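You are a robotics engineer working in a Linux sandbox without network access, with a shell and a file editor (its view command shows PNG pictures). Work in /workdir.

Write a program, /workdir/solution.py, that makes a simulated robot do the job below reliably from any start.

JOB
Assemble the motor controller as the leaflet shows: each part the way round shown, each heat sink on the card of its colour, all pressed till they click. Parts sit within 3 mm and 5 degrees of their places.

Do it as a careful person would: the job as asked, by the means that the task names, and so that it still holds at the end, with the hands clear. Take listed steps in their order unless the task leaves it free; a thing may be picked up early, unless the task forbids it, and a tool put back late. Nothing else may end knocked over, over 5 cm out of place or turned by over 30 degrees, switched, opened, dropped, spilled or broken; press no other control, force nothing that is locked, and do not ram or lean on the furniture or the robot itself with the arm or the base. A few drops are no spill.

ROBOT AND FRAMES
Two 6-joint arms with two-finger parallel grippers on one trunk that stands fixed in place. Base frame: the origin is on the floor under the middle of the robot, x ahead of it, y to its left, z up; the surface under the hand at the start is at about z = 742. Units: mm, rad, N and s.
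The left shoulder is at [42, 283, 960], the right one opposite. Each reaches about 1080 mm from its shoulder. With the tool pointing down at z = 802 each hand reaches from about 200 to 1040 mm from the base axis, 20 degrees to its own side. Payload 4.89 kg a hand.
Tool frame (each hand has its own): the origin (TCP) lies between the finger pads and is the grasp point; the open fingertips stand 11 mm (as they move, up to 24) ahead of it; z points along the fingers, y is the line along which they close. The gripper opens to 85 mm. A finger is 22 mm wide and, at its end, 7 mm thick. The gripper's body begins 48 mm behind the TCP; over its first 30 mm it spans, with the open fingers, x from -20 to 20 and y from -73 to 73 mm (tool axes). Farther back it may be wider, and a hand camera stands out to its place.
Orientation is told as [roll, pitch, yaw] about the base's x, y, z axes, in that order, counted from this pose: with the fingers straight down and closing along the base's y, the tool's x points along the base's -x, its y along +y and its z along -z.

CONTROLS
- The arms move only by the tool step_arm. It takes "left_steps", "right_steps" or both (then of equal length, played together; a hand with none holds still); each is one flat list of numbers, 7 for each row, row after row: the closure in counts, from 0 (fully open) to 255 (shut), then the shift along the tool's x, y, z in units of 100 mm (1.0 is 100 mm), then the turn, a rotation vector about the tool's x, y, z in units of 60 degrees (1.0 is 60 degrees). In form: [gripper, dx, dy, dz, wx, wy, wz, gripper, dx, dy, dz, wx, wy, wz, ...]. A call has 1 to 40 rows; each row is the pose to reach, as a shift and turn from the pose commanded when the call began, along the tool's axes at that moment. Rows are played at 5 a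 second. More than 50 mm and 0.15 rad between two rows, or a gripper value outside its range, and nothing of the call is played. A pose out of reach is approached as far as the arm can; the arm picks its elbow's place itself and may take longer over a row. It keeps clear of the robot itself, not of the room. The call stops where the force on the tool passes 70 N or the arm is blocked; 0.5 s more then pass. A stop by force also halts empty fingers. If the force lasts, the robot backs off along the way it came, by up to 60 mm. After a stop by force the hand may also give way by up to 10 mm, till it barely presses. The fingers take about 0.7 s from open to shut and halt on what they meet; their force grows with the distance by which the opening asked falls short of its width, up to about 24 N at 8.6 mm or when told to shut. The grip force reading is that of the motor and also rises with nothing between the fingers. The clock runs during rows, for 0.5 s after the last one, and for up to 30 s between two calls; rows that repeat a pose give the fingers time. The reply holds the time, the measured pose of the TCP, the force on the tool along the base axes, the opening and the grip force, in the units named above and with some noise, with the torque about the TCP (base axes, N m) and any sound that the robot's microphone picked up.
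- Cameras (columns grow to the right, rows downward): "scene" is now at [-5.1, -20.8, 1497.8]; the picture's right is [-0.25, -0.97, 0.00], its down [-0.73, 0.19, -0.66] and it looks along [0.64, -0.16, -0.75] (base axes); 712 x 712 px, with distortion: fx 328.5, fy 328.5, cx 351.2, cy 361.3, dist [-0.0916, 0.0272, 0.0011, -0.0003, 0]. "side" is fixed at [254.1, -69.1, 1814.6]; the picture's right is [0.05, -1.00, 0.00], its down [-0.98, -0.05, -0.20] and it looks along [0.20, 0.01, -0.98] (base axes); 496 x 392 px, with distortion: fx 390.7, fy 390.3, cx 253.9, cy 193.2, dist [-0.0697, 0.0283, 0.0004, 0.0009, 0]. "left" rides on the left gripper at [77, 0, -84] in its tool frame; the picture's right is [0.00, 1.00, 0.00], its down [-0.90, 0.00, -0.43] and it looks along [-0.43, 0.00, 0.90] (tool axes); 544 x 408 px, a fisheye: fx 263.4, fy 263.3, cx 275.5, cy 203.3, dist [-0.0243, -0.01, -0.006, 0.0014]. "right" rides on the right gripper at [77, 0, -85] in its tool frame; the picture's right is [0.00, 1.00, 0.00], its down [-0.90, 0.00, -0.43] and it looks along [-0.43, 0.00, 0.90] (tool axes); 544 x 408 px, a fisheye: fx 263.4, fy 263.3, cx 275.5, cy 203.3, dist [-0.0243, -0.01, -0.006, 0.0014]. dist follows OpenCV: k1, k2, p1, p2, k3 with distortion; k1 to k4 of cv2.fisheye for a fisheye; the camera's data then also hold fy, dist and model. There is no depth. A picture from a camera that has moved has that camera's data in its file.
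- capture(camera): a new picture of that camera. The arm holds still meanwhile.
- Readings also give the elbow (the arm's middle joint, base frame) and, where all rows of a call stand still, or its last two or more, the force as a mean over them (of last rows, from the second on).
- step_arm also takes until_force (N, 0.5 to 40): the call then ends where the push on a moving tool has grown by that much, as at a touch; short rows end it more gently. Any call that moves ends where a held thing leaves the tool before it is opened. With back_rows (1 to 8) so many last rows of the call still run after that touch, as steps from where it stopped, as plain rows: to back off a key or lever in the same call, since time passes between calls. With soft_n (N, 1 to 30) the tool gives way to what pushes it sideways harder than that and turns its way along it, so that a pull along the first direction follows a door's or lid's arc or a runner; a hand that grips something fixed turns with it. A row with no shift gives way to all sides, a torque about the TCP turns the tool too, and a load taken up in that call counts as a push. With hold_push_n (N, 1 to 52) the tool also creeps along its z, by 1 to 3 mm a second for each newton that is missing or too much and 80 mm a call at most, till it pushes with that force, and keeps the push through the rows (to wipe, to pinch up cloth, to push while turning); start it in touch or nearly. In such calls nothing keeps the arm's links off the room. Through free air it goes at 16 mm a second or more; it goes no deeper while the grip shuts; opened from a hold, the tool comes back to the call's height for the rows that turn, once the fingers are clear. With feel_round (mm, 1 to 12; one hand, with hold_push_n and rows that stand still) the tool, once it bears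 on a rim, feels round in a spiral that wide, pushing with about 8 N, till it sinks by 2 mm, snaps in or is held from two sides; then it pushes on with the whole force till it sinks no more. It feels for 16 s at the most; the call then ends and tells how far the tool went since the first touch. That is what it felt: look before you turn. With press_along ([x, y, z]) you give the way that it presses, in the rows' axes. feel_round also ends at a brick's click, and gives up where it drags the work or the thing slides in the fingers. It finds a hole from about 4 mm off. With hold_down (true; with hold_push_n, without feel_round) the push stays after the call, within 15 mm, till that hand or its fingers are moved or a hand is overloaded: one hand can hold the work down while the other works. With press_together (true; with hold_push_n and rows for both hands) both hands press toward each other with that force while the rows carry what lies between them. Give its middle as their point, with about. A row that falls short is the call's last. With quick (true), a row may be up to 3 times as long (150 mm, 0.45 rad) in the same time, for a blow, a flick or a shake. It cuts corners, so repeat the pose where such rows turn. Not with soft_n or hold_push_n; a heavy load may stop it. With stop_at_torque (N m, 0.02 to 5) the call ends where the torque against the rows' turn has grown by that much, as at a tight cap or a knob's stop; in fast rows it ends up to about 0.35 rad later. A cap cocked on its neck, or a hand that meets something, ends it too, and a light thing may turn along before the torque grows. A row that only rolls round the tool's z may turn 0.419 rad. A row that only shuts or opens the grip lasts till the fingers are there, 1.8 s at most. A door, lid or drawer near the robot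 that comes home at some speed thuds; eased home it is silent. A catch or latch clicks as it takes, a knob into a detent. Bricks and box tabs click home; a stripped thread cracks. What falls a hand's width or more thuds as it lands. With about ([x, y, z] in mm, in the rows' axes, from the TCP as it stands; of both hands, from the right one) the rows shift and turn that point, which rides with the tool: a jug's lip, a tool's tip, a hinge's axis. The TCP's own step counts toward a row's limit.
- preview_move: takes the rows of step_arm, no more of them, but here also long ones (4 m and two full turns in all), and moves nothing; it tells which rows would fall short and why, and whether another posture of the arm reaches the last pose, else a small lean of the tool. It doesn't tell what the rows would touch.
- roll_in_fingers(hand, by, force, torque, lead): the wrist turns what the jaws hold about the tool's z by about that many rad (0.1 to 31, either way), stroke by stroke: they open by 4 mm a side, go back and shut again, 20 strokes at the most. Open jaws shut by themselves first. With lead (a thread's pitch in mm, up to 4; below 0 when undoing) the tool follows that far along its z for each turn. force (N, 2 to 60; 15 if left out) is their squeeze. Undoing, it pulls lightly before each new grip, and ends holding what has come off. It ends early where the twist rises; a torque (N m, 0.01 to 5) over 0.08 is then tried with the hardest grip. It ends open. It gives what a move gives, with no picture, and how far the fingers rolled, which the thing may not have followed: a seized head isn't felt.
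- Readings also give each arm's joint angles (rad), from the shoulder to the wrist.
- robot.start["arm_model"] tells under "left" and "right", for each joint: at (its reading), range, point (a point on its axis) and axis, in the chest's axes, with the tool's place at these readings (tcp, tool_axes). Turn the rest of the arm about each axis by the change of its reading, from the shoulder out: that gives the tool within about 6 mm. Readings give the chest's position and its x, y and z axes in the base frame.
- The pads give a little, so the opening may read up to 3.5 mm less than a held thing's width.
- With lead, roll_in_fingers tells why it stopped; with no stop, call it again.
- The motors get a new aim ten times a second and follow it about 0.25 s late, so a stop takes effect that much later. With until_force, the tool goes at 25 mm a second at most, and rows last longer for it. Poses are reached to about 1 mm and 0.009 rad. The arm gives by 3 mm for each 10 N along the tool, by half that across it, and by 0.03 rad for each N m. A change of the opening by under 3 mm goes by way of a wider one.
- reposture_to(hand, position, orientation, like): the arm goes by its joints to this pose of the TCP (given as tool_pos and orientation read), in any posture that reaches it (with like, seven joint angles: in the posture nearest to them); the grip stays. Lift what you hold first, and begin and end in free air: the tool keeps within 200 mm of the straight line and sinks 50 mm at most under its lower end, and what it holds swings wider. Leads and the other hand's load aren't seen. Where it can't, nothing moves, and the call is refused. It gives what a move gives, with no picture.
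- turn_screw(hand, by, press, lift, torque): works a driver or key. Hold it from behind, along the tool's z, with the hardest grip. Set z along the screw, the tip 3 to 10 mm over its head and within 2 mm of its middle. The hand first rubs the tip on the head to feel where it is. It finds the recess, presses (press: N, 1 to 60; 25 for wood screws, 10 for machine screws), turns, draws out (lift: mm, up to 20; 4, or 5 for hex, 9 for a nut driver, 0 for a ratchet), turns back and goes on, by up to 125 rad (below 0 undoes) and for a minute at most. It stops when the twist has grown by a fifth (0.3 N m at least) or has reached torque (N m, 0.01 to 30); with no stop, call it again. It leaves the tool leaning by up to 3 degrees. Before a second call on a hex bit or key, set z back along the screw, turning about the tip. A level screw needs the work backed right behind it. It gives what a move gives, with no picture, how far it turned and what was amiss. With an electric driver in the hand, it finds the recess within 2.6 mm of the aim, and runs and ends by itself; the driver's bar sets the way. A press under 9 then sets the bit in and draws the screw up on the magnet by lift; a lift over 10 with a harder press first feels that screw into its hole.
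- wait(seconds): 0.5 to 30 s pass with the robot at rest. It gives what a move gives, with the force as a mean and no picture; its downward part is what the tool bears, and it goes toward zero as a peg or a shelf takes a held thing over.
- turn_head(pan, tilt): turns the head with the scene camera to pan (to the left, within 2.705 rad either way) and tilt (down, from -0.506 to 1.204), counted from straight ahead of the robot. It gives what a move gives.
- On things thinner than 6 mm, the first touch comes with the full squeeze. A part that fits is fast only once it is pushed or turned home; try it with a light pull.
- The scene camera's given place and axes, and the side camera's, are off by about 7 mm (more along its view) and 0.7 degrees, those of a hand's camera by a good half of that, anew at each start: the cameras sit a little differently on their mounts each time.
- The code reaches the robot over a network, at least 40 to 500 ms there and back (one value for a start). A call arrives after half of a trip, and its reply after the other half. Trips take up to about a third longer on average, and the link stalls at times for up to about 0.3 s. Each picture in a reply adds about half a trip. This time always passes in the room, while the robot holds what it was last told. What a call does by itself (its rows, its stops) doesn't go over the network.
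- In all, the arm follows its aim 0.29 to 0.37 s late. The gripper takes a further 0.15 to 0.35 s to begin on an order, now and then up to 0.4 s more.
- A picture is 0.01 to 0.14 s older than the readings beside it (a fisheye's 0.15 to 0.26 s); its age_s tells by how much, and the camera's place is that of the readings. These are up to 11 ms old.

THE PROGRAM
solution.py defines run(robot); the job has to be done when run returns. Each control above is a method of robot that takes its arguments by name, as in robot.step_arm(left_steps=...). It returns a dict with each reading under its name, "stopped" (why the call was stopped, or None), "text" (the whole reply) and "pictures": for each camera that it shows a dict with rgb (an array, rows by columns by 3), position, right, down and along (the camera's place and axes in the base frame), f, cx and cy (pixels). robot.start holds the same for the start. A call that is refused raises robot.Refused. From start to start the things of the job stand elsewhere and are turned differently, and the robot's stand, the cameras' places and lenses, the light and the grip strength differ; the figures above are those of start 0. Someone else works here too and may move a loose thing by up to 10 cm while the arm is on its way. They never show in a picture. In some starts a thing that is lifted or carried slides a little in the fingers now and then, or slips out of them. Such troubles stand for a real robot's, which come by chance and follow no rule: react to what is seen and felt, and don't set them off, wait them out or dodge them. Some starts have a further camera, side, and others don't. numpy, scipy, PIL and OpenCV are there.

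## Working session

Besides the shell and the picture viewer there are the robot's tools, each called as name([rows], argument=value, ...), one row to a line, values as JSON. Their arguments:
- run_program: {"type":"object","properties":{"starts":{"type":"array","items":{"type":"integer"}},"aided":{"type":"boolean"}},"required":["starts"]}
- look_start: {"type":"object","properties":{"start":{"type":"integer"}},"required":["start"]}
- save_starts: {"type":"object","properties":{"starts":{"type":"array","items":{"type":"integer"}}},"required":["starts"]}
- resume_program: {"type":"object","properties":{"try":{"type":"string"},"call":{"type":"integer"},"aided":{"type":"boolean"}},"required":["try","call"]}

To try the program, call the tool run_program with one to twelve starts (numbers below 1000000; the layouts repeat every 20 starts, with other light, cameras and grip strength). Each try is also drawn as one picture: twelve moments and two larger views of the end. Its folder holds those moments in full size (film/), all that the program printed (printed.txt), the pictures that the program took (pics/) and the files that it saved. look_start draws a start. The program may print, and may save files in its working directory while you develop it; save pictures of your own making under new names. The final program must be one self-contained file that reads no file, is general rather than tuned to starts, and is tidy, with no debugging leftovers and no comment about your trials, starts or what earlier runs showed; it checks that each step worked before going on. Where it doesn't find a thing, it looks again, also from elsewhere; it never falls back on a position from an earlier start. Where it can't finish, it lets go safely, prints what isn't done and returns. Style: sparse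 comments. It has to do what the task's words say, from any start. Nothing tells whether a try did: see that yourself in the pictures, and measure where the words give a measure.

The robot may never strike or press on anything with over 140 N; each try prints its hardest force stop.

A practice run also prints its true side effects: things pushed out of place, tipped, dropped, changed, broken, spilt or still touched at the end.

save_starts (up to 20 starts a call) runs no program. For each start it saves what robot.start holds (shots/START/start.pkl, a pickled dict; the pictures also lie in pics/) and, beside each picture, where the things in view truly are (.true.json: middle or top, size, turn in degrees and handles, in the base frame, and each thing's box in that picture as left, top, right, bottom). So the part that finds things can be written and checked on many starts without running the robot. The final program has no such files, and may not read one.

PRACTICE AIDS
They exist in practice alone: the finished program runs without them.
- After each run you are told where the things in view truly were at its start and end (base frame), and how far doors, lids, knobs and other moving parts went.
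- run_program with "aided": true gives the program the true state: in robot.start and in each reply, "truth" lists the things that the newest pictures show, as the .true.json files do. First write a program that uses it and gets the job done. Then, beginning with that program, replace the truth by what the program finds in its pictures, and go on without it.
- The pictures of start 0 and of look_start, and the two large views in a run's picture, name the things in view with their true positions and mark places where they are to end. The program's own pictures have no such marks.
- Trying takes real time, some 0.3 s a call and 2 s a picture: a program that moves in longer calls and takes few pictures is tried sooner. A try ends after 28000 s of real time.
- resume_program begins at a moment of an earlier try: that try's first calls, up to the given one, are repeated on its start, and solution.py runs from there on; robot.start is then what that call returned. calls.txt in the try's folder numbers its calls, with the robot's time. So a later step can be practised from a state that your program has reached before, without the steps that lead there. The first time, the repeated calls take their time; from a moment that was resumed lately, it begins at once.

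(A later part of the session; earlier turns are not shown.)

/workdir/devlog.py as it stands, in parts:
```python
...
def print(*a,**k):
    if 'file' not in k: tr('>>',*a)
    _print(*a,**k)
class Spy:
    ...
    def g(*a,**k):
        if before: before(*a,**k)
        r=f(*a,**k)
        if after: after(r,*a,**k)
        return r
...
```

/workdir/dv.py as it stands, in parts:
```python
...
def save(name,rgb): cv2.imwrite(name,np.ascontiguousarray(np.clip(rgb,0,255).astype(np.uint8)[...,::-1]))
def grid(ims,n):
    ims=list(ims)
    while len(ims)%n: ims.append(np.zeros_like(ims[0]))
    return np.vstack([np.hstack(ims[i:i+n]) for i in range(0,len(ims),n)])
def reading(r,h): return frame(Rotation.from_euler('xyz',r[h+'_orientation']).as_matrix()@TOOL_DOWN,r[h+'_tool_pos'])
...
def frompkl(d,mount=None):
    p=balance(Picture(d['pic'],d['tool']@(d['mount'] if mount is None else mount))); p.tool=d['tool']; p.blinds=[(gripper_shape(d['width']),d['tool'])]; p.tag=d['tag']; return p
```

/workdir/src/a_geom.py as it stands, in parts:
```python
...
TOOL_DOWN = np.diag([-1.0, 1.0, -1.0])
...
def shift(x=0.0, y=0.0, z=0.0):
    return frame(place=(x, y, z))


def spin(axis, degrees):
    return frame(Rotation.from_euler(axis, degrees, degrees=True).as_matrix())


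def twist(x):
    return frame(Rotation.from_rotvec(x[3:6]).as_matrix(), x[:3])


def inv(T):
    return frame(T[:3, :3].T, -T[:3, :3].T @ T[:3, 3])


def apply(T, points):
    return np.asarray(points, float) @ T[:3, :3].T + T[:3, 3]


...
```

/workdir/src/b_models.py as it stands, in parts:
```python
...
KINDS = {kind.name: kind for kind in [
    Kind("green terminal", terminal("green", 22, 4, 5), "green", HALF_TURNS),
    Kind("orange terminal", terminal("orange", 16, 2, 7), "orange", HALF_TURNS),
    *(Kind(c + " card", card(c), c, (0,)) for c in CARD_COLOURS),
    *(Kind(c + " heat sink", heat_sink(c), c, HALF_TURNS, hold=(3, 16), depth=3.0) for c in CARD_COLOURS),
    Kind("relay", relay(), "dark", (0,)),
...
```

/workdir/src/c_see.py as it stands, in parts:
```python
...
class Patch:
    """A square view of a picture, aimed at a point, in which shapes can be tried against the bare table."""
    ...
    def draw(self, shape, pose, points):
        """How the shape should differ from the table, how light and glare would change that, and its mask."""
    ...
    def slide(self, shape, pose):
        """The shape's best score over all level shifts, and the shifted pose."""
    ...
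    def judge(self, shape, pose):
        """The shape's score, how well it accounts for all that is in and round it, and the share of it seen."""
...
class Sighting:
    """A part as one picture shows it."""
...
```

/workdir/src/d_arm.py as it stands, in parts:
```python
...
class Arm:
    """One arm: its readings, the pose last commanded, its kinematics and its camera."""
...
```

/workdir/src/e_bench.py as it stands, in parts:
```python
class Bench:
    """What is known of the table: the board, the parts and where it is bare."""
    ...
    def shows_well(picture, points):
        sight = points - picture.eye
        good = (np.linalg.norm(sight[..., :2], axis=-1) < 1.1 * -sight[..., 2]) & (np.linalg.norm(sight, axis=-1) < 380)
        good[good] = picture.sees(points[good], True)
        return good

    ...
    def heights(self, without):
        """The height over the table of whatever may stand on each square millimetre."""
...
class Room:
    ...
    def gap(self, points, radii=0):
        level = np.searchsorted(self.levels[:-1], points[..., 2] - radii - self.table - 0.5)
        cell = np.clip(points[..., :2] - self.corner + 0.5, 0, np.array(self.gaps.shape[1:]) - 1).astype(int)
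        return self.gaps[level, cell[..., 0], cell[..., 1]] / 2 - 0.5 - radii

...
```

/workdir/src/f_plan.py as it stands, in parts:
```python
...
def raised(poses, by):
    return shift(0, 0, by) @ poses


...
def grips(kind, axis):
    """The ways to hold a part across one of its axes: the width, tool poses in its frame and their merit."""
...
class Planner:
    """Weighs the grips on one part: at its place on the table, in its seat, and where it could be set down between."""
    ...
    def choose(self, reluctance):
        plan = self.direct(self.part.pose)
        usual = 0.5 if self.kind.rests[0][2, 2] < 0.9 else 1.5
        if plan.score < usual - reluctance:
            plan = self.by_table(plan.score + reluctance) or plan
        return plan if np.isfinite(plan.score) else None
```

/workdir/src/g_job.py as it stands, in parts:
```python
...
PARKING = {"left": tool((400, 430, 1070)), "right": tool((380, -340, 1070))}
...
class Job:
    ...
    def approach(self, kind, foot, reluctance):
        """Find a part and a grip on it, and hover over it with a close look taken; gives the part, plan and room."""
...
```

run_program(starts=[1,10], aided=true)

```text
start 1: the program did not end by itself; ended at 823 s after 335 calls; force stops 0; side effects: none; picture: runs/011_start1/film.png
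truly, at the start (base frame, mm): red driver card middle [420.0, 2.0, 750.0], turned -81.0 degrees; red heat sink middle [669.0, 91.0, 750.0], turned 78.0 degrees; purple driver card middle [532.0, 53.0, 750.0], turned 104.0 degrees; purple heat sink middle [700.0, -47.0, 750.0], turned 58.0 degrees; blue driver card middle [436.0, -110.0, 750.0], turned -51.0 degrees; blue heat sink middle [494.0, -235.0, 750.0], turned -54.0 degrees; green terminal block middle [794.0, -305.0, 752.0], turned 117.0 degrees; green terminal block middle [447.0, -267.0, 752.0], turned -153.0 degrees; green terminal block middle [484.0, -468.0, 752.0], turned -53.0 degrees; orange terminal block middle [440.0, -339.0, 752.0], turned 168.0 degrees; black relay middle [602.0, -419.0, 756.0], turned 40.0 degrees; black relay middle [767.0, -366.0, 756.0], turned 6.0 degrees; black relay middle [411.0, -474.0, 756.0], turned 157.0 degrees; red blade fuse middle [819.0, -388.0, 744.0], turned -104.0 degrees; yellow blade fuse middle [505.0, -304.0, 744.0], turned 28.0 degrees; processor module middle [902.0, 29.0, 749.0], turned 47.0 degrees
truly, at the end (base frame, mm): red driver card middle [627.0, -160.0, 772.0], turned -90.0 degrees; red heat sink middle [627.0, -160.0, 784.0], turned 90.0 degrees; purple driver card middle [627.0, -208.0, 772.0], turned -90.0 degrees; purple heat sink middle [627.0, -208.0, 784.0], turned 90.0 degrees; blue driver card middle [627.0, -256.0, 772.0], turned -90.0 degrees; blue heat sink middle [627.0, -256.0, 784.0], turned -90.0 degrees; green terminal block middle [673.0, -160.0, 775.0], turned 89.0 degrees; green terminal block middle [673.0, -256.0, 775.0], turned -90.0 degrees; green terminal block middle [673.0, -208.0, 775.0], turned -90.0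 degrees; orange terminal block middle [673.0, -326.0, 775.0], turned 90.0 degrees; black relay middle [635.0, -304.0, 779.0], turned -90.0 degrees; black relay middle [767.0, -366.0, 756.0], turned 6.0 degrees; black relay middle [411.0, -474.0, 756.0], turned 157.0 degrees; red blade fuse middle [819.0, -388.0, 744.0], turned -104.0 degrees; yellow blade fuse middle [505.0, -304.0, 744.0], turned 28.0 degrees; processor module middle [902.0, 29.0, 749.0], turned 47.0 degrees
TROUBLE the fingers missed the relay
TROUBLE no room to grip the relay

start 10: the program did not end by itself; ended at 347 s after 118 calls; force stops 0; side effects: none; picture: runs/011_start10/film.png
truly, at the start (base frame, mm): red driver card middle [714.0, -179.0, 750.0], turned 19.0 degrees; red heat sink middle [558.0, 76.0, 750.0], turned -57.0 degrees; purple driver card middle [486.0, 108.0, 750.0], turned -78.0 degrees; purple heat sink middle [729.0, 99.0, 750.0], turned -80.0 degrees; blue driver card middle [729.0, 19.0, 750.0], turned -104.0 degrees; blue heat sink middle [620.0, 46.0, 750.0], turned -166.0 degrees; green terminal block middle [500.0, -326.0, 752.0], turned -111.0 degrees; green terminal block middle [453.0, -225.0, 752.0], turned -109.0 degrees; green terminal block middle [775.0, -451.0, 752.0], turned -123.0 degrees; orange terminal block middle [382.0, -70.0, 752.0], turned 177.0 degrees; black relay middle [645.0, -328.0, 756.0], turned -146.0 degrees; black relay middle [569.0, -349.0, 756.0], turned -6.0 degrees; black relay middle [399.0, -258.0, 756.0], turned -118.0 degrees; red blade fuse middle [716.0, -59.0, 744.0], turned 121.0 degrees; yellow blade fuse middle [764.0, -400.0, 744.0], turned -71.0 degrees; processor module middle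 [662.0, 162.0, 749.0], turned -21.0 degrees
truly, at the end (base frame, mm): red driver card middle [714.0, -179.0, 750.0], turned 19.0 degrees; red heat sink middle [558.0, 76.0, 750.0], turned -57.0 degrees; purple driver card middle [486.0, 108.0, 750.0], turned -78.0 degrees; purple heat sink middle [729.0, 99.0, 750.0], turned -80.0 degrees; blue driver card middle [729.0, 19.0, 750.0], turned -104.0 degrees; blue heat sink middle [620.0, 46.0, 750.0], turned -166.0 degrees; green terminal block middle [623.0, -108.0, 775.0], turned -90.0 degrees; green terminal block middle [623.0, -60.0, 775.0], turned -90.0 degrees; green terminal block middle [775.0, -451.0, 752.0], turned -123.0 degrees; orange terminal block middle [382.0, -70.0, 752.0], turned 177.0 degrees; black relay middle [645.0, -328.0, 756.0], turned -146.0 degrees; black relay middle [569.0, -349.0, 756.0], turned -6.0 degrees; black relay middle [399.0, -258.0, 756.0], turned -118.0 degrees; red blade fuse middle [716.0, -59.0, 744.0], turned 121.0 degrees; yellow blade fuse middle [764.0, -400.0, 744.0], turned -71.0 degrees; processor module middle [662.0, 162.0, 749.0], turned -21.0 degrees
```

```bash
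cd /workdir; ls runs/011_start1 runs/011_start10; tail -5 runs/011_start10/printed.txt; cut -c1-260 runs/011_start10/trace.txt; tail -4 runs/011_start10/calls.txt | cut -c1-200; free -m; cat /sys/fs/cgroup/memory.max /sys/fs/cgroup/memory.events
```

```text
runs/011_start1:
calls.txt
film
film.png
log.pkl
pics
printed.txt
solution.py
trace.txt

runs/011_start10:
calls.txt
film
film.png
log.pkl
pics
printed.txt
solution.py
trace.txt
  10 #3 pic 0 calibrate right
  15 #5 pic 1 calibrate right
  18 #7 pic 2 calibrate right
  22 #9 pic 3 calibrate right
  26 #11 pic 4 calibrate right
  30 #13 pic 5 calibrate right
  30 #13 cal 6 [ 565.1 -149.8  763.6   -0.     0.   -90. ] [ 0.7  2.1 -0.3 -0.   0.5  0.1] q 0.78
  58 #15 pic 6 explore right
  70 #17 pic 7 explore right
  80 #19 pic 8 explore right
  87 #21 pic 9 explore right
  92 #23 pic 10 explore right
  99 #25 pic 11 explore right
 105 #27 pic 12 explore right
 108 #29 pic 13 explore right
 113 #31 pic 14 explore right
 118 #33 pic 15 explore right
 123 #35 pic 16 explore right
 128 #37 pic 17 explore right
 135 #39 pic 18 explore right
 140 #41 pic 19 explore right
 154 #45 pic 20 calibrate left
 158 #47 pic 21 calibrate left
 161 #49 pic 22 calibrate left
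 164 #51 pic 23 calibrate left
 168 #53 pic 24 calibrate left
 172 #55 pic 25 calibrate left
 172 #55 cal 6 [ 565.1 -149.9  763.7    0.     0.   -90. ] [0.8 4.4 3.3 0.1 0.2 0.3] q 0.88
 187 #57 pic 26 explore left
 193 #59 pic 27 explore left
 199 #61 pic 28 explore left
 204 #63 pic 29 explore left
 208 #65 pic 30 explore left
 212 #67 pic 31 explore left
 216 #69 pic 32 explore left
 221 #71 pic 33 explore left
 225 #73 pic 34 explore left
 229 #75 pic 35 explore left
 234 #77 pic 36 explore left
 238 #79 pic 37 explore left
 242 #81 pic 38 explore left
 246 #83 pic 39 explore left
 246 #83 loose [('relay', 399, -257, 0.83), ('green terminal', 454, -226, 0.78), ('green terminal', 500, -325, 0.76), ('knob', 387, -217, 0.81), ('knob', 450, -120, 0.83), ('red card', 715, -179, 0.89), ('display', 437, 4, 0.82), ('red heat sink', 558, 74, 0.9
 246 #83 ===== green terminal (-90, 58, 1) cpu 121
 246 #83 plan [ 774.4 -451.2  752.5] fit 0.86 d 282 up 1.00 yaw 60 None
 246 #83 plan [ 454.2 -226.3  752.5] fit 0.78 d 252 up 1.00 yaw 70 left direct sc 1.83 w 22 lean 0/0 tip [ 0.   0.  12.5]
 253 #85 pic 40 approach left
 253 #85 plan [ 453.3 -225.2  752.5] fit 0.71 d 197 up 1.00 yaw 71 left direct sc 1.83 w 22 lean 0/0 tip [-0.   0.  12.5]
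 268 #88   reach [ 453.3 -225.2  814.5] err [ 0.3 -0.4 -0.3] [ 0.3 -0.3  0. ]
 271 #89    {'until_force': 5} [ 454.6 -225.2  778.8] F [ 0.6 -0.1 -0.5] w 34.0   
 279 #94 pic 41 insert left
 279 #94   grip moved [ 0.3 -0.  -0.2] [ 0.1  0.7 -0. ]
 281 #95   reach [624.5 -59.8 812.8] err [-0.1  0.4  0.3] [-0.1 -0.1 -0.2]
 283 #96    {'until_force': 4} [624.2 -59.6 801.6] F [-0.8  0.1 -1.7] w 21.8 snap stopped in row 5 (left hand): the force on the tool changed by as much as was asked; the commanded pose now li 
 287 #98 ===== green terminal (-42, 58, 1) cpu 134
 287 #98 plan [ 774.4 -451.2  752.5] fit 0.86 d 282 up 1.00 yaw 60 None
 287 #98 plan [ 500.3 -325.8  752.5] fit 0.76 d 232 up 1.00 yaw 69 left direct sc 1.83 w 22 lean 0/0 tip [ 0.   0.  12.5]
 293 #100 pic 42 approach left
 293 #100 plan [ 500.3 -325.6  752.5] fit 0.72 d 196 up 1.00 yaw 70 left direct sc 1.83 w 22 lean 0/0 tip [ 0.   0.  12.5]
 311 #104   reach [ 500.3 -325.6  814.5] err [-0.1 -0.4  0.3] [-0.3  0.1  0. ]
 314 #105    {'until_force': 5} [ 499.6 -325.3  777.2] F [0.7 0.3 0.7] w 34.8   
 322 #110 pic 43 insert left
 322 #110   grip moved [-0.2 -0.   0. ] [ 0.1  0.1 -0.1]
 327 #113   reach [ 622.7 -107.8  811.3] err [ 0.4 -0.  -0.4] [ 0.1 -0.2  0. ]
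 329 #114    {'until_force': 4} [ 622.9 -108.6  807.4] F [-0.3  0.3  1.1] w 21.9  stopped in row 4 (left hand): the force on the tool changed by as much as was asked; the commanded pose now li 
 334 #115    {'hold_push_n': 14, 'press_along': '', 'feel_round': 3} [ 622.1 -107.7  799.9] F [ 1.4 -0.4  2.3] w 21.9 snap stopped in row 3 (left hand): it sank and bears again, or is held from two sides; the commanded pose is now th [[-1.0, 0.9, -6.9]]
 337 #117 ===== green terminal (6, 58, 1) cpu 149
 337 #117 plan [ 774.4 -451.2  752.5] fit 0.86 d 282 up 1.00 yaw 60 None
115 334.0 s step_arm
116 335.8 s step_arm
117 337.2 s step_arm
118 347.1 s step_arm
               total        used        free      shared  buff/cache   available
Mem:            3984         327        3693          13         175        3657
Swap:              0           0           0cat: /sys/fs/cgroup/memory.max: No such file or directory
cat: /sys/fs/cgroup/memory.events: No such file or directory
```

```bash
cd /workdir && tail -32 runs/011_start1/trace.txt | cut -c1-220
```

```text
 686 #277 pic 55 explore left
 690 #279 pic 56 explore left
 694 #281 pic 57 explore left
 699 #283 pic 58 explore left
 703 #285 pic 59 explore left
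 707 #287 pic 60 explore left
 711 #289 pic 61 explore left
 715 #291 pic 62 explore left
 719 #293 pic 63 explore left
 724 #295 pic 64 explore left
 728 #297 pic 65 explore left
 732 #299 pic 66 explore left
 736 #301 pic 67 explore left
 741 #303 pic 68 explore left
 741 #303 plan [ 766.6 -364.7  755.8] fit 0.62 d 187 up 1.00 yaw 4 right direct sc 1.44 w 22 lean 8/8 tip [-0.  -0.5 14. ]
 754 #306 pic 69 approach right
 754 #306 plan [ 769.8 -372.4  749.8] fit 0.63 d 201 up -0.00 yaw 23 None
 754 #306 >> TROUBLE no room to grip the relay
 775 #308 pic 70 explore right
 778 #310 pic 71 explore right
 781 #312 pic 72 explore right
 785 #314 pic 73 explore right
 788 #316 pic 74 explore right
 792 #318 pic 75 explore right
 795 #320 pic 76 explore right
 798 #322 pic 77 explore right
 802 #324 pic 78 explore right
 805 #326 pic 79 explore right
 808 #328 pic 80 explore right
 812 #330 pic 81 explore right
 815 #332 pic 82 explore right
 818 #334 pic 83 explore right
```

```bash
cd /workdir && ls -l --time-style=full-iso runs/011_start1/{trace.txt,solution.py} runs/011_start10/trace.txt; cat runs/011_start10/printed.txt; dmesg 2>/dev/null | tail -5; grep -v "pic \|reach" runs/011_start1/trace.txt | cut -c1-170 | sed 's/stopped in row.*hand)://; s/the force on the tool changed.*/touch/; s/.press_along.: ..//'; grep loose runs/011_start1{,0}/trace.txt
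```

```text
-rw-r--r-- 1 agent agent 75128 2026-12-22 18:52:47.335767067 +0000 runs/011_start1/solution.py
-rw-r--r-- 1 agent agent 14774 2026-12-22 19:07:05.139296276 +0000 runs/011_start1/trace.txt
-rw-r--r-- 1 agent agent  4210 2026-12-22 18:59:15.775317355 +0000 runs/011_start10/trace.txt
  28 #13 cal 6 [ 615.2 -249.6  763.4    0.     0.   -90.1] [ 2.4  0.7  1.4 -0.   0.2  0.1] q 0.83
  90 #25 loose [('orange terminal', 440, -338, 0.86), ('yellow fuse', 504, -302, 0.88), ('blue heat sink', 496, -237, 0.85), ('green terminal', 448, -268, 0.75), ('relay'
  90 #25 ===== green terminal (-90, 58, 1) cpu 48
  90 #25 plan [ 794.5 -305.1  752.3] fit 0.89 d 300 up 1.00 yaw 120 right direct sc 1.81 w 22 lean 0/0 tip [ 0.   0.  12.5]
  96 #27 plan [ 794.1 -304.9  752.3] fit 0.81 d 200 up 1.00 yaw 117 right direct sc 1.83 w 22 lean 0/0 tip [-0.   0.  12.5]
 107 #31    {'until_force': 5} [ 794.8 -304.7  778.3] F [ 0.5  0.3 -1. ] w 33.9   
 114 #36   grip moved [-0.3  0.   0.3] [ 0.2  0.9 -0. ]
 120 #39    {'until_force': 4} [ 673.3 -159.9  801. ] F [ 1.1  0.2 -0.2] w 22.0 snap  touch
 123 #41 ===== green terminal (-42, 58, 1) cpu 53
 123 #41 plan [ 484.2 -467.9  752.3] fit 0.84 d 252 up 1.00 yaw 125 right direct sc 1.82 w 22 lean 0/0 tip [ 0.   0.  12.5]
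 127 #43 plan [ 484.7 -468.4  752.3] fit 0.72 d 202 up 1.00 yaw 127 right direct sc 1.83 w 22 lean 0/0 tip [-0.   0.  12.5]
 150 #49    {'until_force': 5} [ 484.3 -468.4  777.9] F [ 0.  -0.3  0.4] w 33.9   
 158 #54   grip moved [0.1 0.  0.4] [ 0.2  0.5 -0.1]
 162 #56    {'until_force': 4} [ 673.2 -207.9  800.6] F [ 0.7  2.6 -0.6] w 22.0 snap  touch
 165 #58 ===== green terminal (6, 58, 1) cpu 66
 165 #58 plan [ 448.4 -268.   752.3] fit 0.75 d 276 up 1.00 yaw 35 right direct sc 1.81 w 22 lean 0/0 tip [ 0.   0.  12.5]
 169 #60 plan [ 447.  -266.6  752.3] fit 0.84 d 198 up 1.00 yaw 27 right direct sc 1.82 w 22 lean 0/0 tip [-0.  -0.  12.5]
 183 #66    {'until_force': 5} [ 446.9 -266.1  778.5] F [0.2 0.6 0.8] w 35.3   
 191 #71   grip moved [-0.3  0.   0.3] [ 0.1  1.2 -0. ]
 196 #74    {'until_force': 4} [ 672.2 -255.4  807.5] F [ 0.  -1.5 -0.3] w 22.0   touch
 198 #75    {'hold_push_n': 14, , 'feel_round': 3} [ 672.2 -255.8  801.3] F [ 0.3 -0.9  2.3] w 22.0 snap  it sank and bears
 201 #77 ===== orange terminal (76, 58, 1) cpu 71
 201 #77 plan [ 440.2 -338.2  752.3] fit 0.86 d 260 up 1.00 yaw 170 right direct sc 1.80 w 13 lean 0/0 tip [ 0.   0.  12.5]
 205 #79 plan [ 440.  -338.9  752.3] fit 0.91 d 199 up 1.00 yaw 168 right direct sc 1.80 w 13 lean 0/0 tip [-0.  -0.  12.5]
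 217 #85    {'until_force': 5} [ 439.8 -339.1  778.2] F [-0.4 -0.8  0.7] w 24.9   
 226 #90   grip moved [-0.1 -0.2 -0.4] [ 0.2  0.2 -0.1]
 231 #93    {'until_force': 4} [ 673.  -325.7  801. ] F [ 0.3 -0.1 -2.7] w 13.2 snap  touch
 235 #95 ===== red card (-90, 12, 0.5) cpu 74
 235 #95 plan [420.4   1.8 749.8] fit 0.88 d 294 up 1.00 yaw -80 right direct sc 1.83 w 34 lean 0/0 tip [0.  0.  4.3]
 244 #97 plan [419.4   1.4 749.8] fit 0.85 d 195 up 1.00 yaw -81 right direct sc 1.85 w 34 lean 0/0 tip [-0.   0.   4.3]
 266 #101    {'until_force': 5} [419.4   1.3 769.9] F [ 0.2  0.3 -0.4] w 46.2   
 273 #106   grip moved [-0.1  0.  -0.5] [-0.3 -1.4  0.2]
 277 #108    {'until_force': 4} [ 626.  -160.4  800.5] F [-3.1  0.5 -0.2] w 34.0   touch
 281 #109    {'hold_push_n': 14, , 'feel_round': 3} [ 625.4 -159.8  792.4] F [ 0.6 -0.2  0.2] w 34.0 snap  it sank and bear
 284 #111 ===== purple card (-42, 12, 0.5) cpu 90
 284 #111 plan [533.1  52.5 749.7] fit 0.73 d 239 up 1.00 yaw 104 right direct sc 1.52 w 34 lean 0/0 tip [-0.   0.   7.3]
 289 #114 plan [532.5  52.7 749.7] fit 0.76 d 196 up 1.00 yaw 104 right direct sc 1.53 w 34 lean 0/0 tip [-0.  -0.   7.3]
 322 #120    {'until_force': 5} [533.   54.  771.6] F [-0.5  0.9 -0.1] w 46.9   
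 333 #125   grip moved [-0.2 -0.   0.4] [ 0.1 -0.   0.3]
 340 #129    {'until_force': 4} [ 626.1 -207.8  800.1] F [-0.6  1.3 -2.4] w 33.9   touch
 350 #130    {'hold_push_n': 14, , 'feel_round': 3} [ 625.5 -207.3  794.9] F [-1.2  0.8  0.8] w 33.9 snap  it sank and bear
 353 #132 ===== blue card (6, 12, 0.5) cpu 113
 353 #132 plan [ 435.  -110.2  749.8] fit 0.82 d 225 up 1.00 yaw -51 right direct sc 1.55 w 34 lean 0/0 tip [ 0.  -0.   7.3]
 357 #135 plan [ 435.5 -110.1  749.7] fit 0.76 d 196 up 1.00 yaw -51 right direct sc 1.56 w 34 lean 0/0 tip [-0.   0.   7.3]
 390 #141    {'until_force': 5} [ 435.2 -109.5  771.4] F [-0.4  0.1  0. ] w 47.0   
 397 #146   grip moved [-0.6  0.  -0.4] [-0.3 -0.5  0.4]
 401 #148    {'until_force': 4} [ 626.8 -254.7  802.1] F [ 0.1 -0.8 -0.1] w 34.0   touch
 406 #149    {'hold_push_n': 14, , 'feel_round': 3} [ 626.9 -255.9  793.9] F [-1.2  1.6  0. ] w 34.0 snap  it sank and bear
 409 #151 ===== red heat sink (-90, 13, 10.5) cpu 136
 409 #151 plan [669.7  90.  749.8] fit 0.95 d 248 up 1.00 yaw 80 right direct sc 1.78 w 30 lean 0/0 tip [0.  0.  7.5]
 414 #154 plan [669.4  90.7 749.8] fit 0.91 d 198 up 1.00 yaw 78 right direct sc 1.78 w 30 lean 0/0 tip [0.  0.  7.5]
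 432 #158    {'until_force': 5} [668.6  90.6 772.3] F [-1.  -0.3 -0.5] w 43.3   
 440 #163   grip moved [0.  0.2 0.7] [ 0.2 -1.7 -0. ]
 446 #167    {'until_force': 4} [ 628.9 -159.3  809.4] F [ 0.1 -0.2  1.7] w 29.9   touch
 451 #168    {'hold_push_n': 14, , 'feel_round': 3} [ 626.8 -159.8  805.7] F [-0.5 -0.5  2.3] w 29.9 snap  it sank and bear
 454 #170 ===== purple heat sink (-42, 13, 10.5) cpu 148
 454 #170 plan [699.5 -46.5 749.8] fit 0.92 d 283 up 1.00 yaw 60 right direct sc 1.74 w 30 lean 0/0 tip [0.  0.  8.5]
 457 #172 plan [700.  -46.9 749.8] fit 0.86 d 198 up 1.00 yaw 58 right direct sc 1.74 w 30 lean 0/0 tip [-0.  -0.   8.5]
 471 #178    {'until_force': 5} [700.6 -46.2 774.3] F [-0.7  0.6  0.5] w 43.4   
 478 #183   grip moved [0.8 0.1 0.4] [-0.  -2.   0.1]
 485 #187    {'until_force': 4} [ 628.2 -207.6  810.1] F [-1.6  0.5 -1. ] w 30.0   touch
 487 #188    {'hold_push_n': 14, , 'feel_round': 3} [ 627.7 -207.5  807.4] F [ 0.3 -0.6  1.4] w 30.0 snap  it sank and bear
 490 #190 ===== blue heat sink (6, 13, 10.5) cpu 152
 490 #190 plan [ 496.2 -237.2  749.8] fit 0.85 d 275 up 1.00 yaw 125 right direct sc 1.73 w 30 lean 0/0 tip [0.  0.  8.5]
 494 #192 plan [ 494.9 -235.5  749.8] fit 0.87 d 197 up 1.00 yaw 129 right direct sc 1.74 w 30 lean 0/0 tip [-0.   0.   8.5]
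 505 #197    {'until_force': 5} [ 495.1 -235.3  772.4] F [ 0.8  0.  -0.7] w 43.1   
 512 #202   grip moved [0.4 0.2 0. ] [ 0.1 -1.2  0.2]
 519 #206    {'until_force': 4} [ 629.2 -256.   809.2] F [-1.3  0.1  0.7] w 30.0   touch
 522 #207    {'hold_push_n': 14, , 'feel_round': 3} [ 628.  -256.1  805.9] F [-0.9  0.3  1.2] w 30.0 snap  it sank and bear
 525 #209 ===== relay (54, 20, 1) cpu 156
 525 #209 plan [ 601.5 -417.6  755.8] fit 0.84 d 241 up 1.00 yaw 35 right direct sc 1.89 w 16 lean 0/0 tip [ 0.  0. 13.]
 528 #211 plan [ 601.4 -419.4  755.8] fit 0.77 d 197 up 1.00 yaw 40 right direct sc 1.89 w 16 lean 0/0 tip [ 0.  0. 13.]
 546 #215    {'until_force': 5} [ 602.2 -418.9  778.4] F [0.6 0.6 0.2] w 28.2   
 554 #220 >> TROUBLE the fingers missed the relay
 554 #220 plan [ 686.6 -409.   755.8] fit 0.75 d 201 up 1.00 yaw 44 right direct sc 1.89 w 16 lean 0/0 tip [ 0. -0. 13.]
 565 #222 plan [ 687.  -409.1  755.8] fit 0.76 d 197 up 1.00 yaw 46 right direct sc 1.89 w 16 lean 0/0 tip [ 0. -0. 13.]
 583 #226    {'until_force': 5} [ 687.  -409.7  778.7] F [-0.4  0.6 -0.7] w 29.0   
 592 #231   grip moved [-0.9 -0.4  0. ] [-0.2 -0.9 -0.1]
 596 #233    {'until_force': 4} [ 636.2 -304.   808.7] F [ 0.  -0.8  0.5] w 16.4   touch
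 602 #234    {'hold_push_n': 14, , 'feel_round': 3} [ 635.7 -303.8  801.7] F [-0.7 -0.3  1. ] w 16.4 snap  it sank and bear
 605 #236 ===== relay (54, -16, 1) cpu 187
 673 #275 cal 5 [ 615.2 -249.8  763.5    0.     0.   -90. ] [ 0.7 -1.6  1.2  0.  -0.2  0.4] q 0.79
 741 #303 plan [ 766.6 -364.7  755.8] fit 0.62 d 187 up 1.00 yaw 4 right direct sc 1.44 w 22 lean 8/8 tip [-0.  -0.5 14. ]
 754 #306 plan [ 769.8 -372.4  749.8] fit 0.63 d 201 up -0.00 yaw 23 None
 754 #306 >> TROUBLE no room to grip the relay
runs/011_start1/trace.txt:  90 #25 loose [('orange terminal', 440, -338, 0.86), ('yellow fuse', 504, -302, 0.88), ('blue heat sink', 496, -237, 0.85), ('green terminal', 448, -268, 0.75), ('relay', 411, -473, 0.84), ('green terminal', 484, -467, 0.84), ('blue card', 437, -111, 0.68), ('red fuse', 818, -387, 0.92), ('relay', 767, -365, 0.87), ('green terminal', 794, -305, 0.89), ('knob', 787, -197, 0.91), ('display', 611, -50, 0.78), ('relay', 601, -417, 0.84), ('red card', 420, 1, 0.88), ('red heat sink', 669, 90, 0.95), ('purple card', 533, 52, 0.73), ('purple heat sink', 699, -46, 0.92), ('knob', 661, 20, 0.93), ('processor', 902, 27, 0.68)]
runs/011_start10/trace.txt: 246 #83 loose [('relay', 399, -257, 0.83), ('green terminal', 454, -226, 0.78), ('green terminal', 500, -325, 0.76), ('knob', 387, -217, 0.81), ('knob', 450, -120, 0.83), ('red card', 715, -179, 0.89), ('display', 437, 4, 0.82), ('red heat sink', 558, 74, 0.92), ('red fuse', 715, -58, 0.91), ('blue heat sink', 619, 45, 0.97), ('purple heat sink', 728, 99, 0.95), ('purple card', 486, 107, 0.72), ('processor', 661, 160, 0.81), ('yellow fuse', 763, -400, 0.96), ('relay', 568, -349, 0.75), ('green terminal', 774, -451, 0.86), ('relay', 644, -327, 0.49), ('orange terminal', 381, -69, 0.63), ('blue card', 728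, 19, 0.69)]
```

```bash
cd /workdir && cat >> dv.py <<'E'
import resource
def rss(): return resource.getrusage(resource.RUSAGE_SELF).ru_maxrss//1024
class Rb:
    def __init__(s,n): s.start=pickle.load(open(f'shots/{n%20}/start.pkl','rb'))
def load(run):
    LOG,X=pickle.load(open(f'runs/{run}/log.pkl','rb'))
    last={d['hand']:d['mount'] for d in LOG}
    for d in LOG: d['mount']=last[d['hand']]
    return LOG,X
def bench_of(X):
    b=Bench(X['board']); b.bare=np.unpackbits(X['bare'])[:b.bare.size].reshape(b.bare.shape)>0
    for n,pose,eye,fit,dist in X['loose']:
        p=Sighting.__new__(Sighting); p.kind,p.pose,p.eye,p.fit,p.distance=KINDS[n],pose,eye,fit,dist; p.middle=apply(pose,p.kind.shape.centre); b.loose.append(p)
    b.fitted=[(KINDS[n],f) for n,f in X['fitted']]
    return b
E
cat > t8.py <<'E'
from dv import *
print(rss())
LOG,X=load('011_start10'); b=bench_of(X); print(rss())
rb=Rb(10); R=Arm(rb,'right',[]); L=Arm(rb,'left',[])
p=[p for p in b.loose if p.middle[1]<-440][0]; t=time.time()
P=Planner(b,p,(6,58,1),[R,L]); print(rss(),time.time()-t); print(P.choose(.4),rss(),time.time()-t)
H=b.heights(None)
save('v/a.png',cv2.applyColorMap(np.uint8(np.clip(np.sqrt(H)*13,0,255)),cv2.COLORMAP_TURBO)[::-1,::-1,::-1])
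for k in KINDS.values():
    for a in k.axes: g=grips(k,a); print(k.name,len(g[1]),rss(),end='; ')
E
python t8.py; ulimit -a | grep -i "mem\|cpu"; ps aux --sort=-rss | head -5
```

```text
84
126
229 1.4770855903625488
None 229 3.5856809616088867
green terminal 6196 229; green terminal 5028 229; orange terminal 6196 234; orange terminal 5840 234; red card 2692 246; red card 3492 246; purple card 2692 246; purple card 3492 246; blue card 2692 246; blue card 3492 246; red heat sink 5284 246; red heat sink 4068 246; purple heat sink 5284 246; purple heat sink 4068 246; blue heat sink 5284 246; blue heat sink 4068 246; relay 6112 246; relay 5604 246; red fuse 43900 484; red fuse 34916 509; yellow fuse 43900 509; yellow fuse 34916 520; display 4516 520; display 4516 520; processor 2644 520; knob 1436 520; max locked memory           (kbytes, -l) 8192
max memory size             (kbytes, -m) unlimited
cpu time                   (seconds, -t) unlimited
virtual memory              (kbytes, -v) unlimited
USER       PID %CPU %MEM    VSZ   RSS TTY      STAT START   TIME COMMAND
root         1  0.3  0.3  65580 13244 ?        S<Ll 17:20   0:22 /process_api --firecracker-init --addr 0.0.0.0:2024 --max-ws-buffer-size 32768 --block-local-connections --log-vsock-port 5002 --control-vsock-port 5001 --listen-vsock-port 2024 --tcp-readiness-only --auth-required
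agent     2897  0.0  0.1   7112  4216 ?        R    19:09   0:00 ps aux --sort=-rss
agent      446  0.0  0.0   5952  3432 ?        Ss   17:21   0:00 bash /dev/fd/3
```

View /workdir/v/a.png

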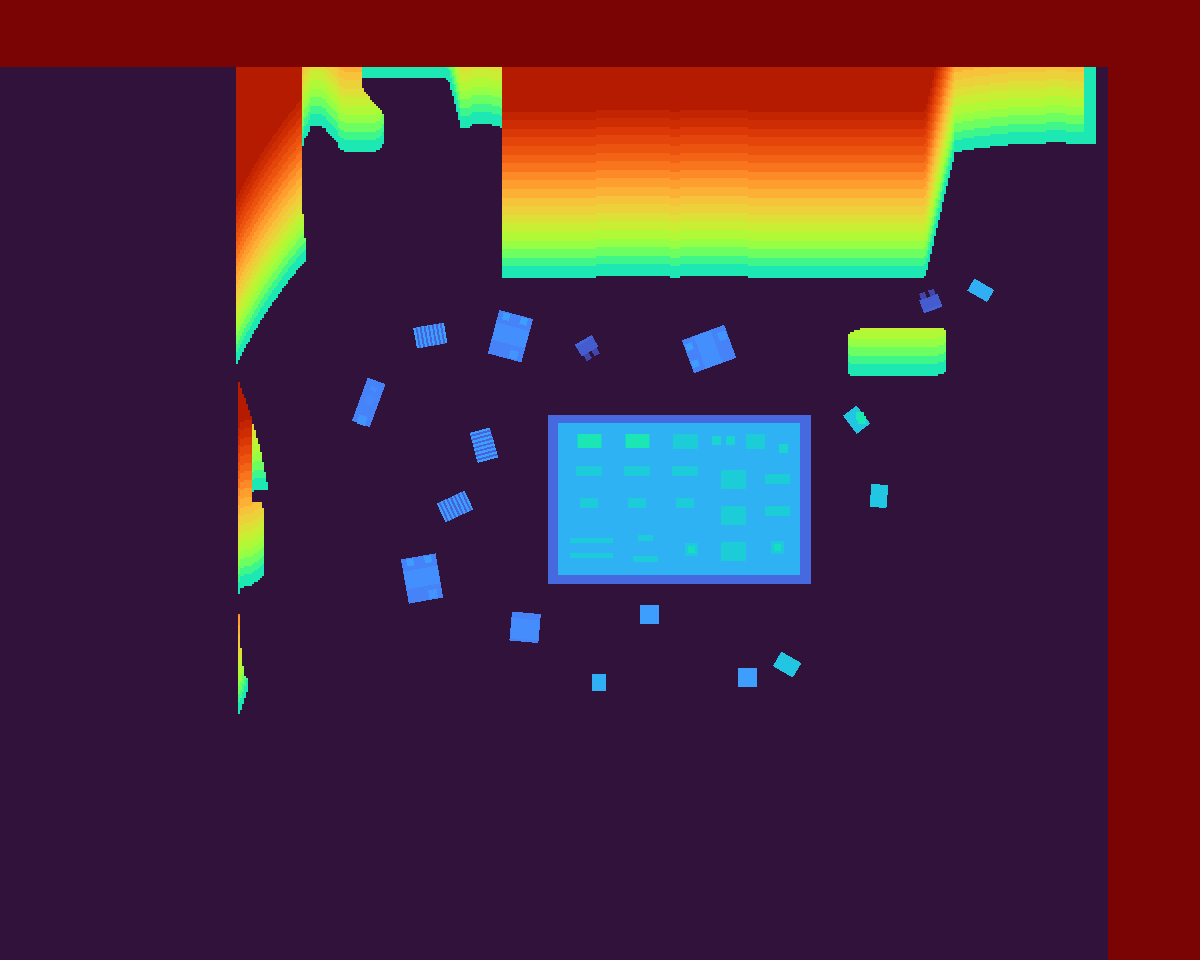

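```bash
cd /workdir && tail -3 runs/011_start1/calls.txt; head -3 runs/011_start1/calls.txt; ls -l --time-style=full-iso runs/011_start10/ runs/011_start1/ | cut -c24-; ls -l --time-style=full-iso runs/011_start10/pics | tail -3;  ls -l --time-style=full-iso runs/011_start1/pics | tail -3; cat runs/011_start1/printed.txt; df -h /workdir /tmp | cat; du -sh runs
```

```text
333 817.8 s step_arm
334 818.1 s capture
335 822.9 s step_arm
1 7.4 s step_arm
2 10.4 s step_arm
3 10.7 s capture


t     6815 1970-01-01 00:00:00.000000000 +0000 calls.txt
t     4096 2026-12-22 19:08:26.791292609 +0000 film
t  1103608 1970-01-01 00:00:00.000000000 +0000 film.png
t 24126756 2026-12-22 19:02:45.711307927 +0000 log.pkl
t    12288 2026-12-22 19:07:05.131570189 +0000 pics
t       71 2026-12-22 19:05:47.003299785 +0000 printed.txt
t    75128 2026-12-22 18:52:47.335767067 +0000 solution.py
t    14774 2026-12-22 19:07:05.139296276 +0000 trace.txt



t     2300 1970-01-01 00:00:00.000000000 +0000 calls.txt
t     4096 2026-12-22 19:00:22.751314347 +0000 film
t  1135606 1970-01-01 00:00:00.000000000 +0000 film.png
t 29474594 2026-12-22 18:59:12.919317483 +0000 log.pkl
t     4096 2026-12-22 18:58:57.231395539 +0000 pics
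t        0 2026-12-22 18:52:48.159334762 +0000 printed.txt
t    75128 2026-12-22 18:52:47.631999542 +0000 solution.py
t     4210 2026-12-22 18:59:15.775317355 +0000 trace.txt
-rw-r--r-- 1 agent agent 298517 1970-01-01 00:00:00.000000000 +0000 125_left.png
-rw-r--r-- 1 agent agent    272 1970-01-01 00:00:00.000000000 +0000 136_left.json
-rw-r--r-- 1 agent agent 298266 1970-01-01 00:00:00.000000000 +0000 136_left.png
-rw-r--r-- 1 agent agent 279062 1970-01-01 00:00:00.000000000 +0000 375_right.png
-rw-r--r-- 1 agent agent    269 1970-01-01 00:00:00.000000000 +0000 378_right.json
-rw-r--r-- 1 agent agent 283912 1970-01-01 00:00:00.000000000 +0000 378_right.png
TROUBLE the fingers missed the relay
TROUBLE no room to grip the relay
Filesystem      Size  Used Avail Use% Mounted on
/dev/vda        252G  1.9G   80G   3% /
/dev/vda        252G  1.9G   80G   3% /
357M	runs
```

View /workdir/runs/011_start10/film.png

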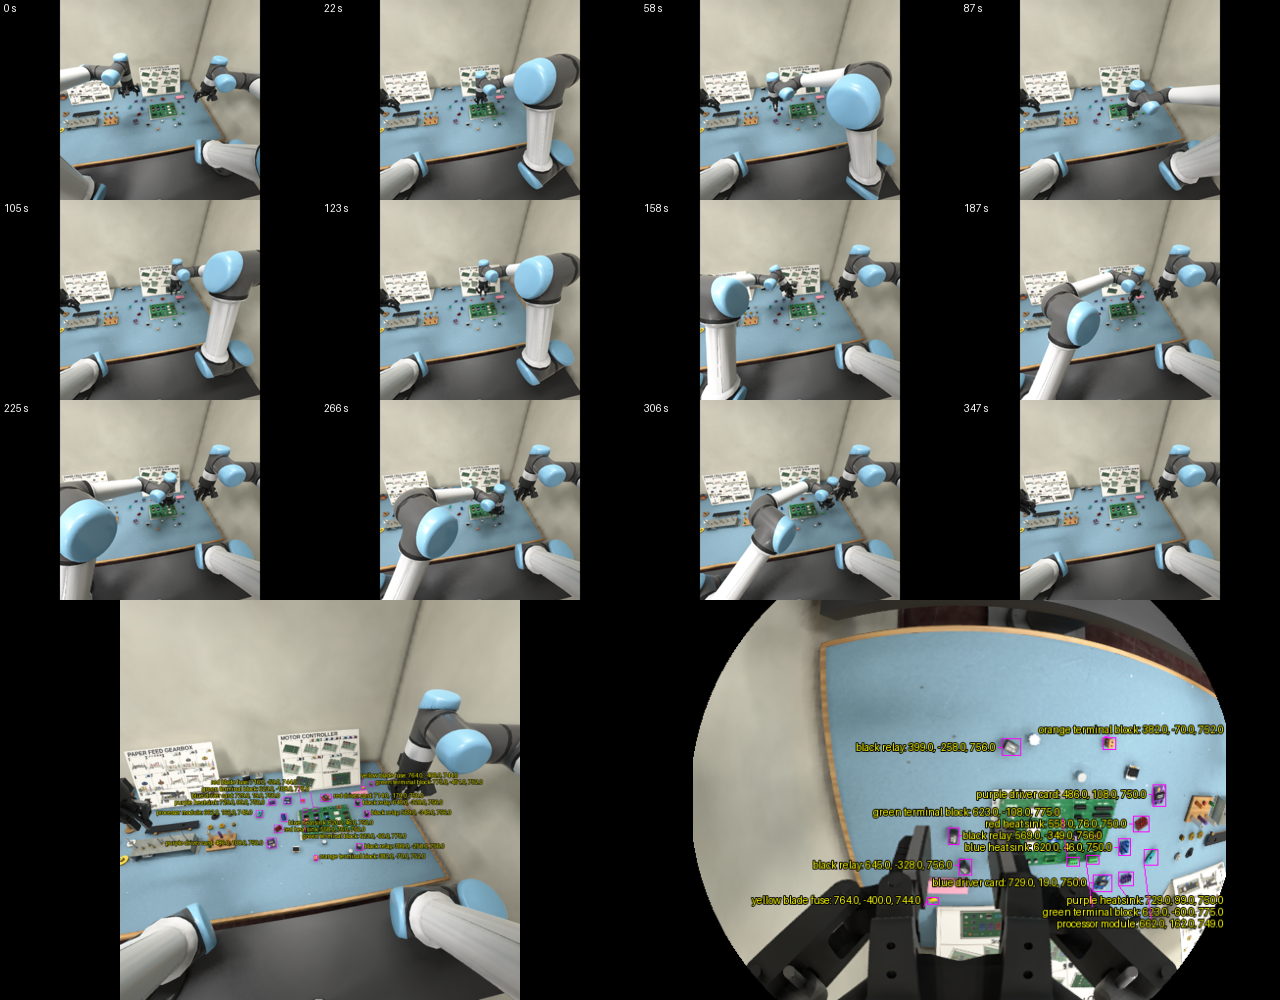

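```bash
cd /workdir && cat >> dv.py <<'E'
class Fake(Rb):
    class Refused(Exception): pass
    def __init__(s,n,verbose=True):
        Rb.__init__(s,n); s.rep={k:v for k,v in s.start.items() if k!='pictures'}; s.T={h:reading(s.start,h) for h in ('left','right')}; s.verbose=verbose
    def step_arm(s,**k):
        h='left' if 'left_steps' in k else 'right'; r=np.reshape(k[h+'_steps'],(-1,7))[-1]
        T=s.T[h]=s.T[h]@twist(np.r_[r[1:4]*100,r[4:]*np.radians(60)])
        s.rep[h+'_tool_pos']=T[:3,3]; s.rep[h+'_orientation']=Rotation.from_matrix(T[:3,:3]@TOOL_DOWN).as_euler('xyz'); s.rep[h+'_width']=85.1-r[0]/3
        if s.verbose: print(h,len(k[h+'_steps'])//7,T[:3,3],np.degrees(s.rep[h+'_orientation']),rss())
        return dict(s.rep)
    def capture(s,camera): raise SystemExit
    def put(s,arm,T): s.T[arm.side]=arm.aim=arm.pose=T
E
cat > t8.py <<'E'
import faulthandler; faulthandler.enable()
from dv import *
LOG,X=load('011_start10'); rb=Fake(10); J=Job(rb); J.bench=bench_of(X)
J.right.calibrated=J.left.calibrated=J.right.parked=True; rb.put(J.right,PARKING['right']); rb.put(J.left,raised(LOG[-1]['tool'],15))
J.approach(KINDS['green terminal'],(6,58,1),.4)
E
python t8.py
```

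```text
bash:  2947 Killed                     python t8.py
```

```bash
cd /workdir && cat > t9.py <<'E'
from dv import *
ims=[]
for run,idx,P in (('011_start1',None,(767,-366,756)),('011_start1',None,(411,-474,756)),('011_start10',None,(645,-328,756))):
    LOG,X=load(run); T=[t for d in LOG for t in (d['truth'] or []) if np.linalg.norm(np.subtract(t['centre'],P))<3]
    yaw={767:6,411:157,645:-146}[P[0]]; got=[]
    for i,d in enumerate(LOG):
        p=frompkl(d); dist=np.linalg.norm(p.eye-P)
        if dist<290 and Bench.shows_well(p,np.array(P)+np.array([[15,15,0],[-15,-15,0],[15,-15,0],[-15,15,0]])).all():
            got.append((dist,i,p))
    for dist,i,p in sorted(got,key=lambda g:g[0])[:4]:
        k=KINDS['relay']; pose=shift(P[0],P[1],742)@spin('z',yaw); pa=Patch(p,P,k.shape.radius,4); pose=pa.slide(k.shape,pose)[1]
        lay,_=pa.draw(k.shape,pose,pa.points); un=np.linalg.inv(pa.deshadow)
        for im in (pa.gap@un+pa.ground,lay[0]@un+pa.ground):
            im=cv2.resize(np.float32(im),(200,200),interpolation=cv2.INTER_CUBIC); cv2.putText(im,'%d %.0f %.2f'%(i,dist,pa.judge(k.shape,pose)[1]),(2,14),0,.5,(255,0,0),1); ims.append(im)
save('v/a.png',grid(ims,8))
E
python t9.py
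```

```text
(no output)
```

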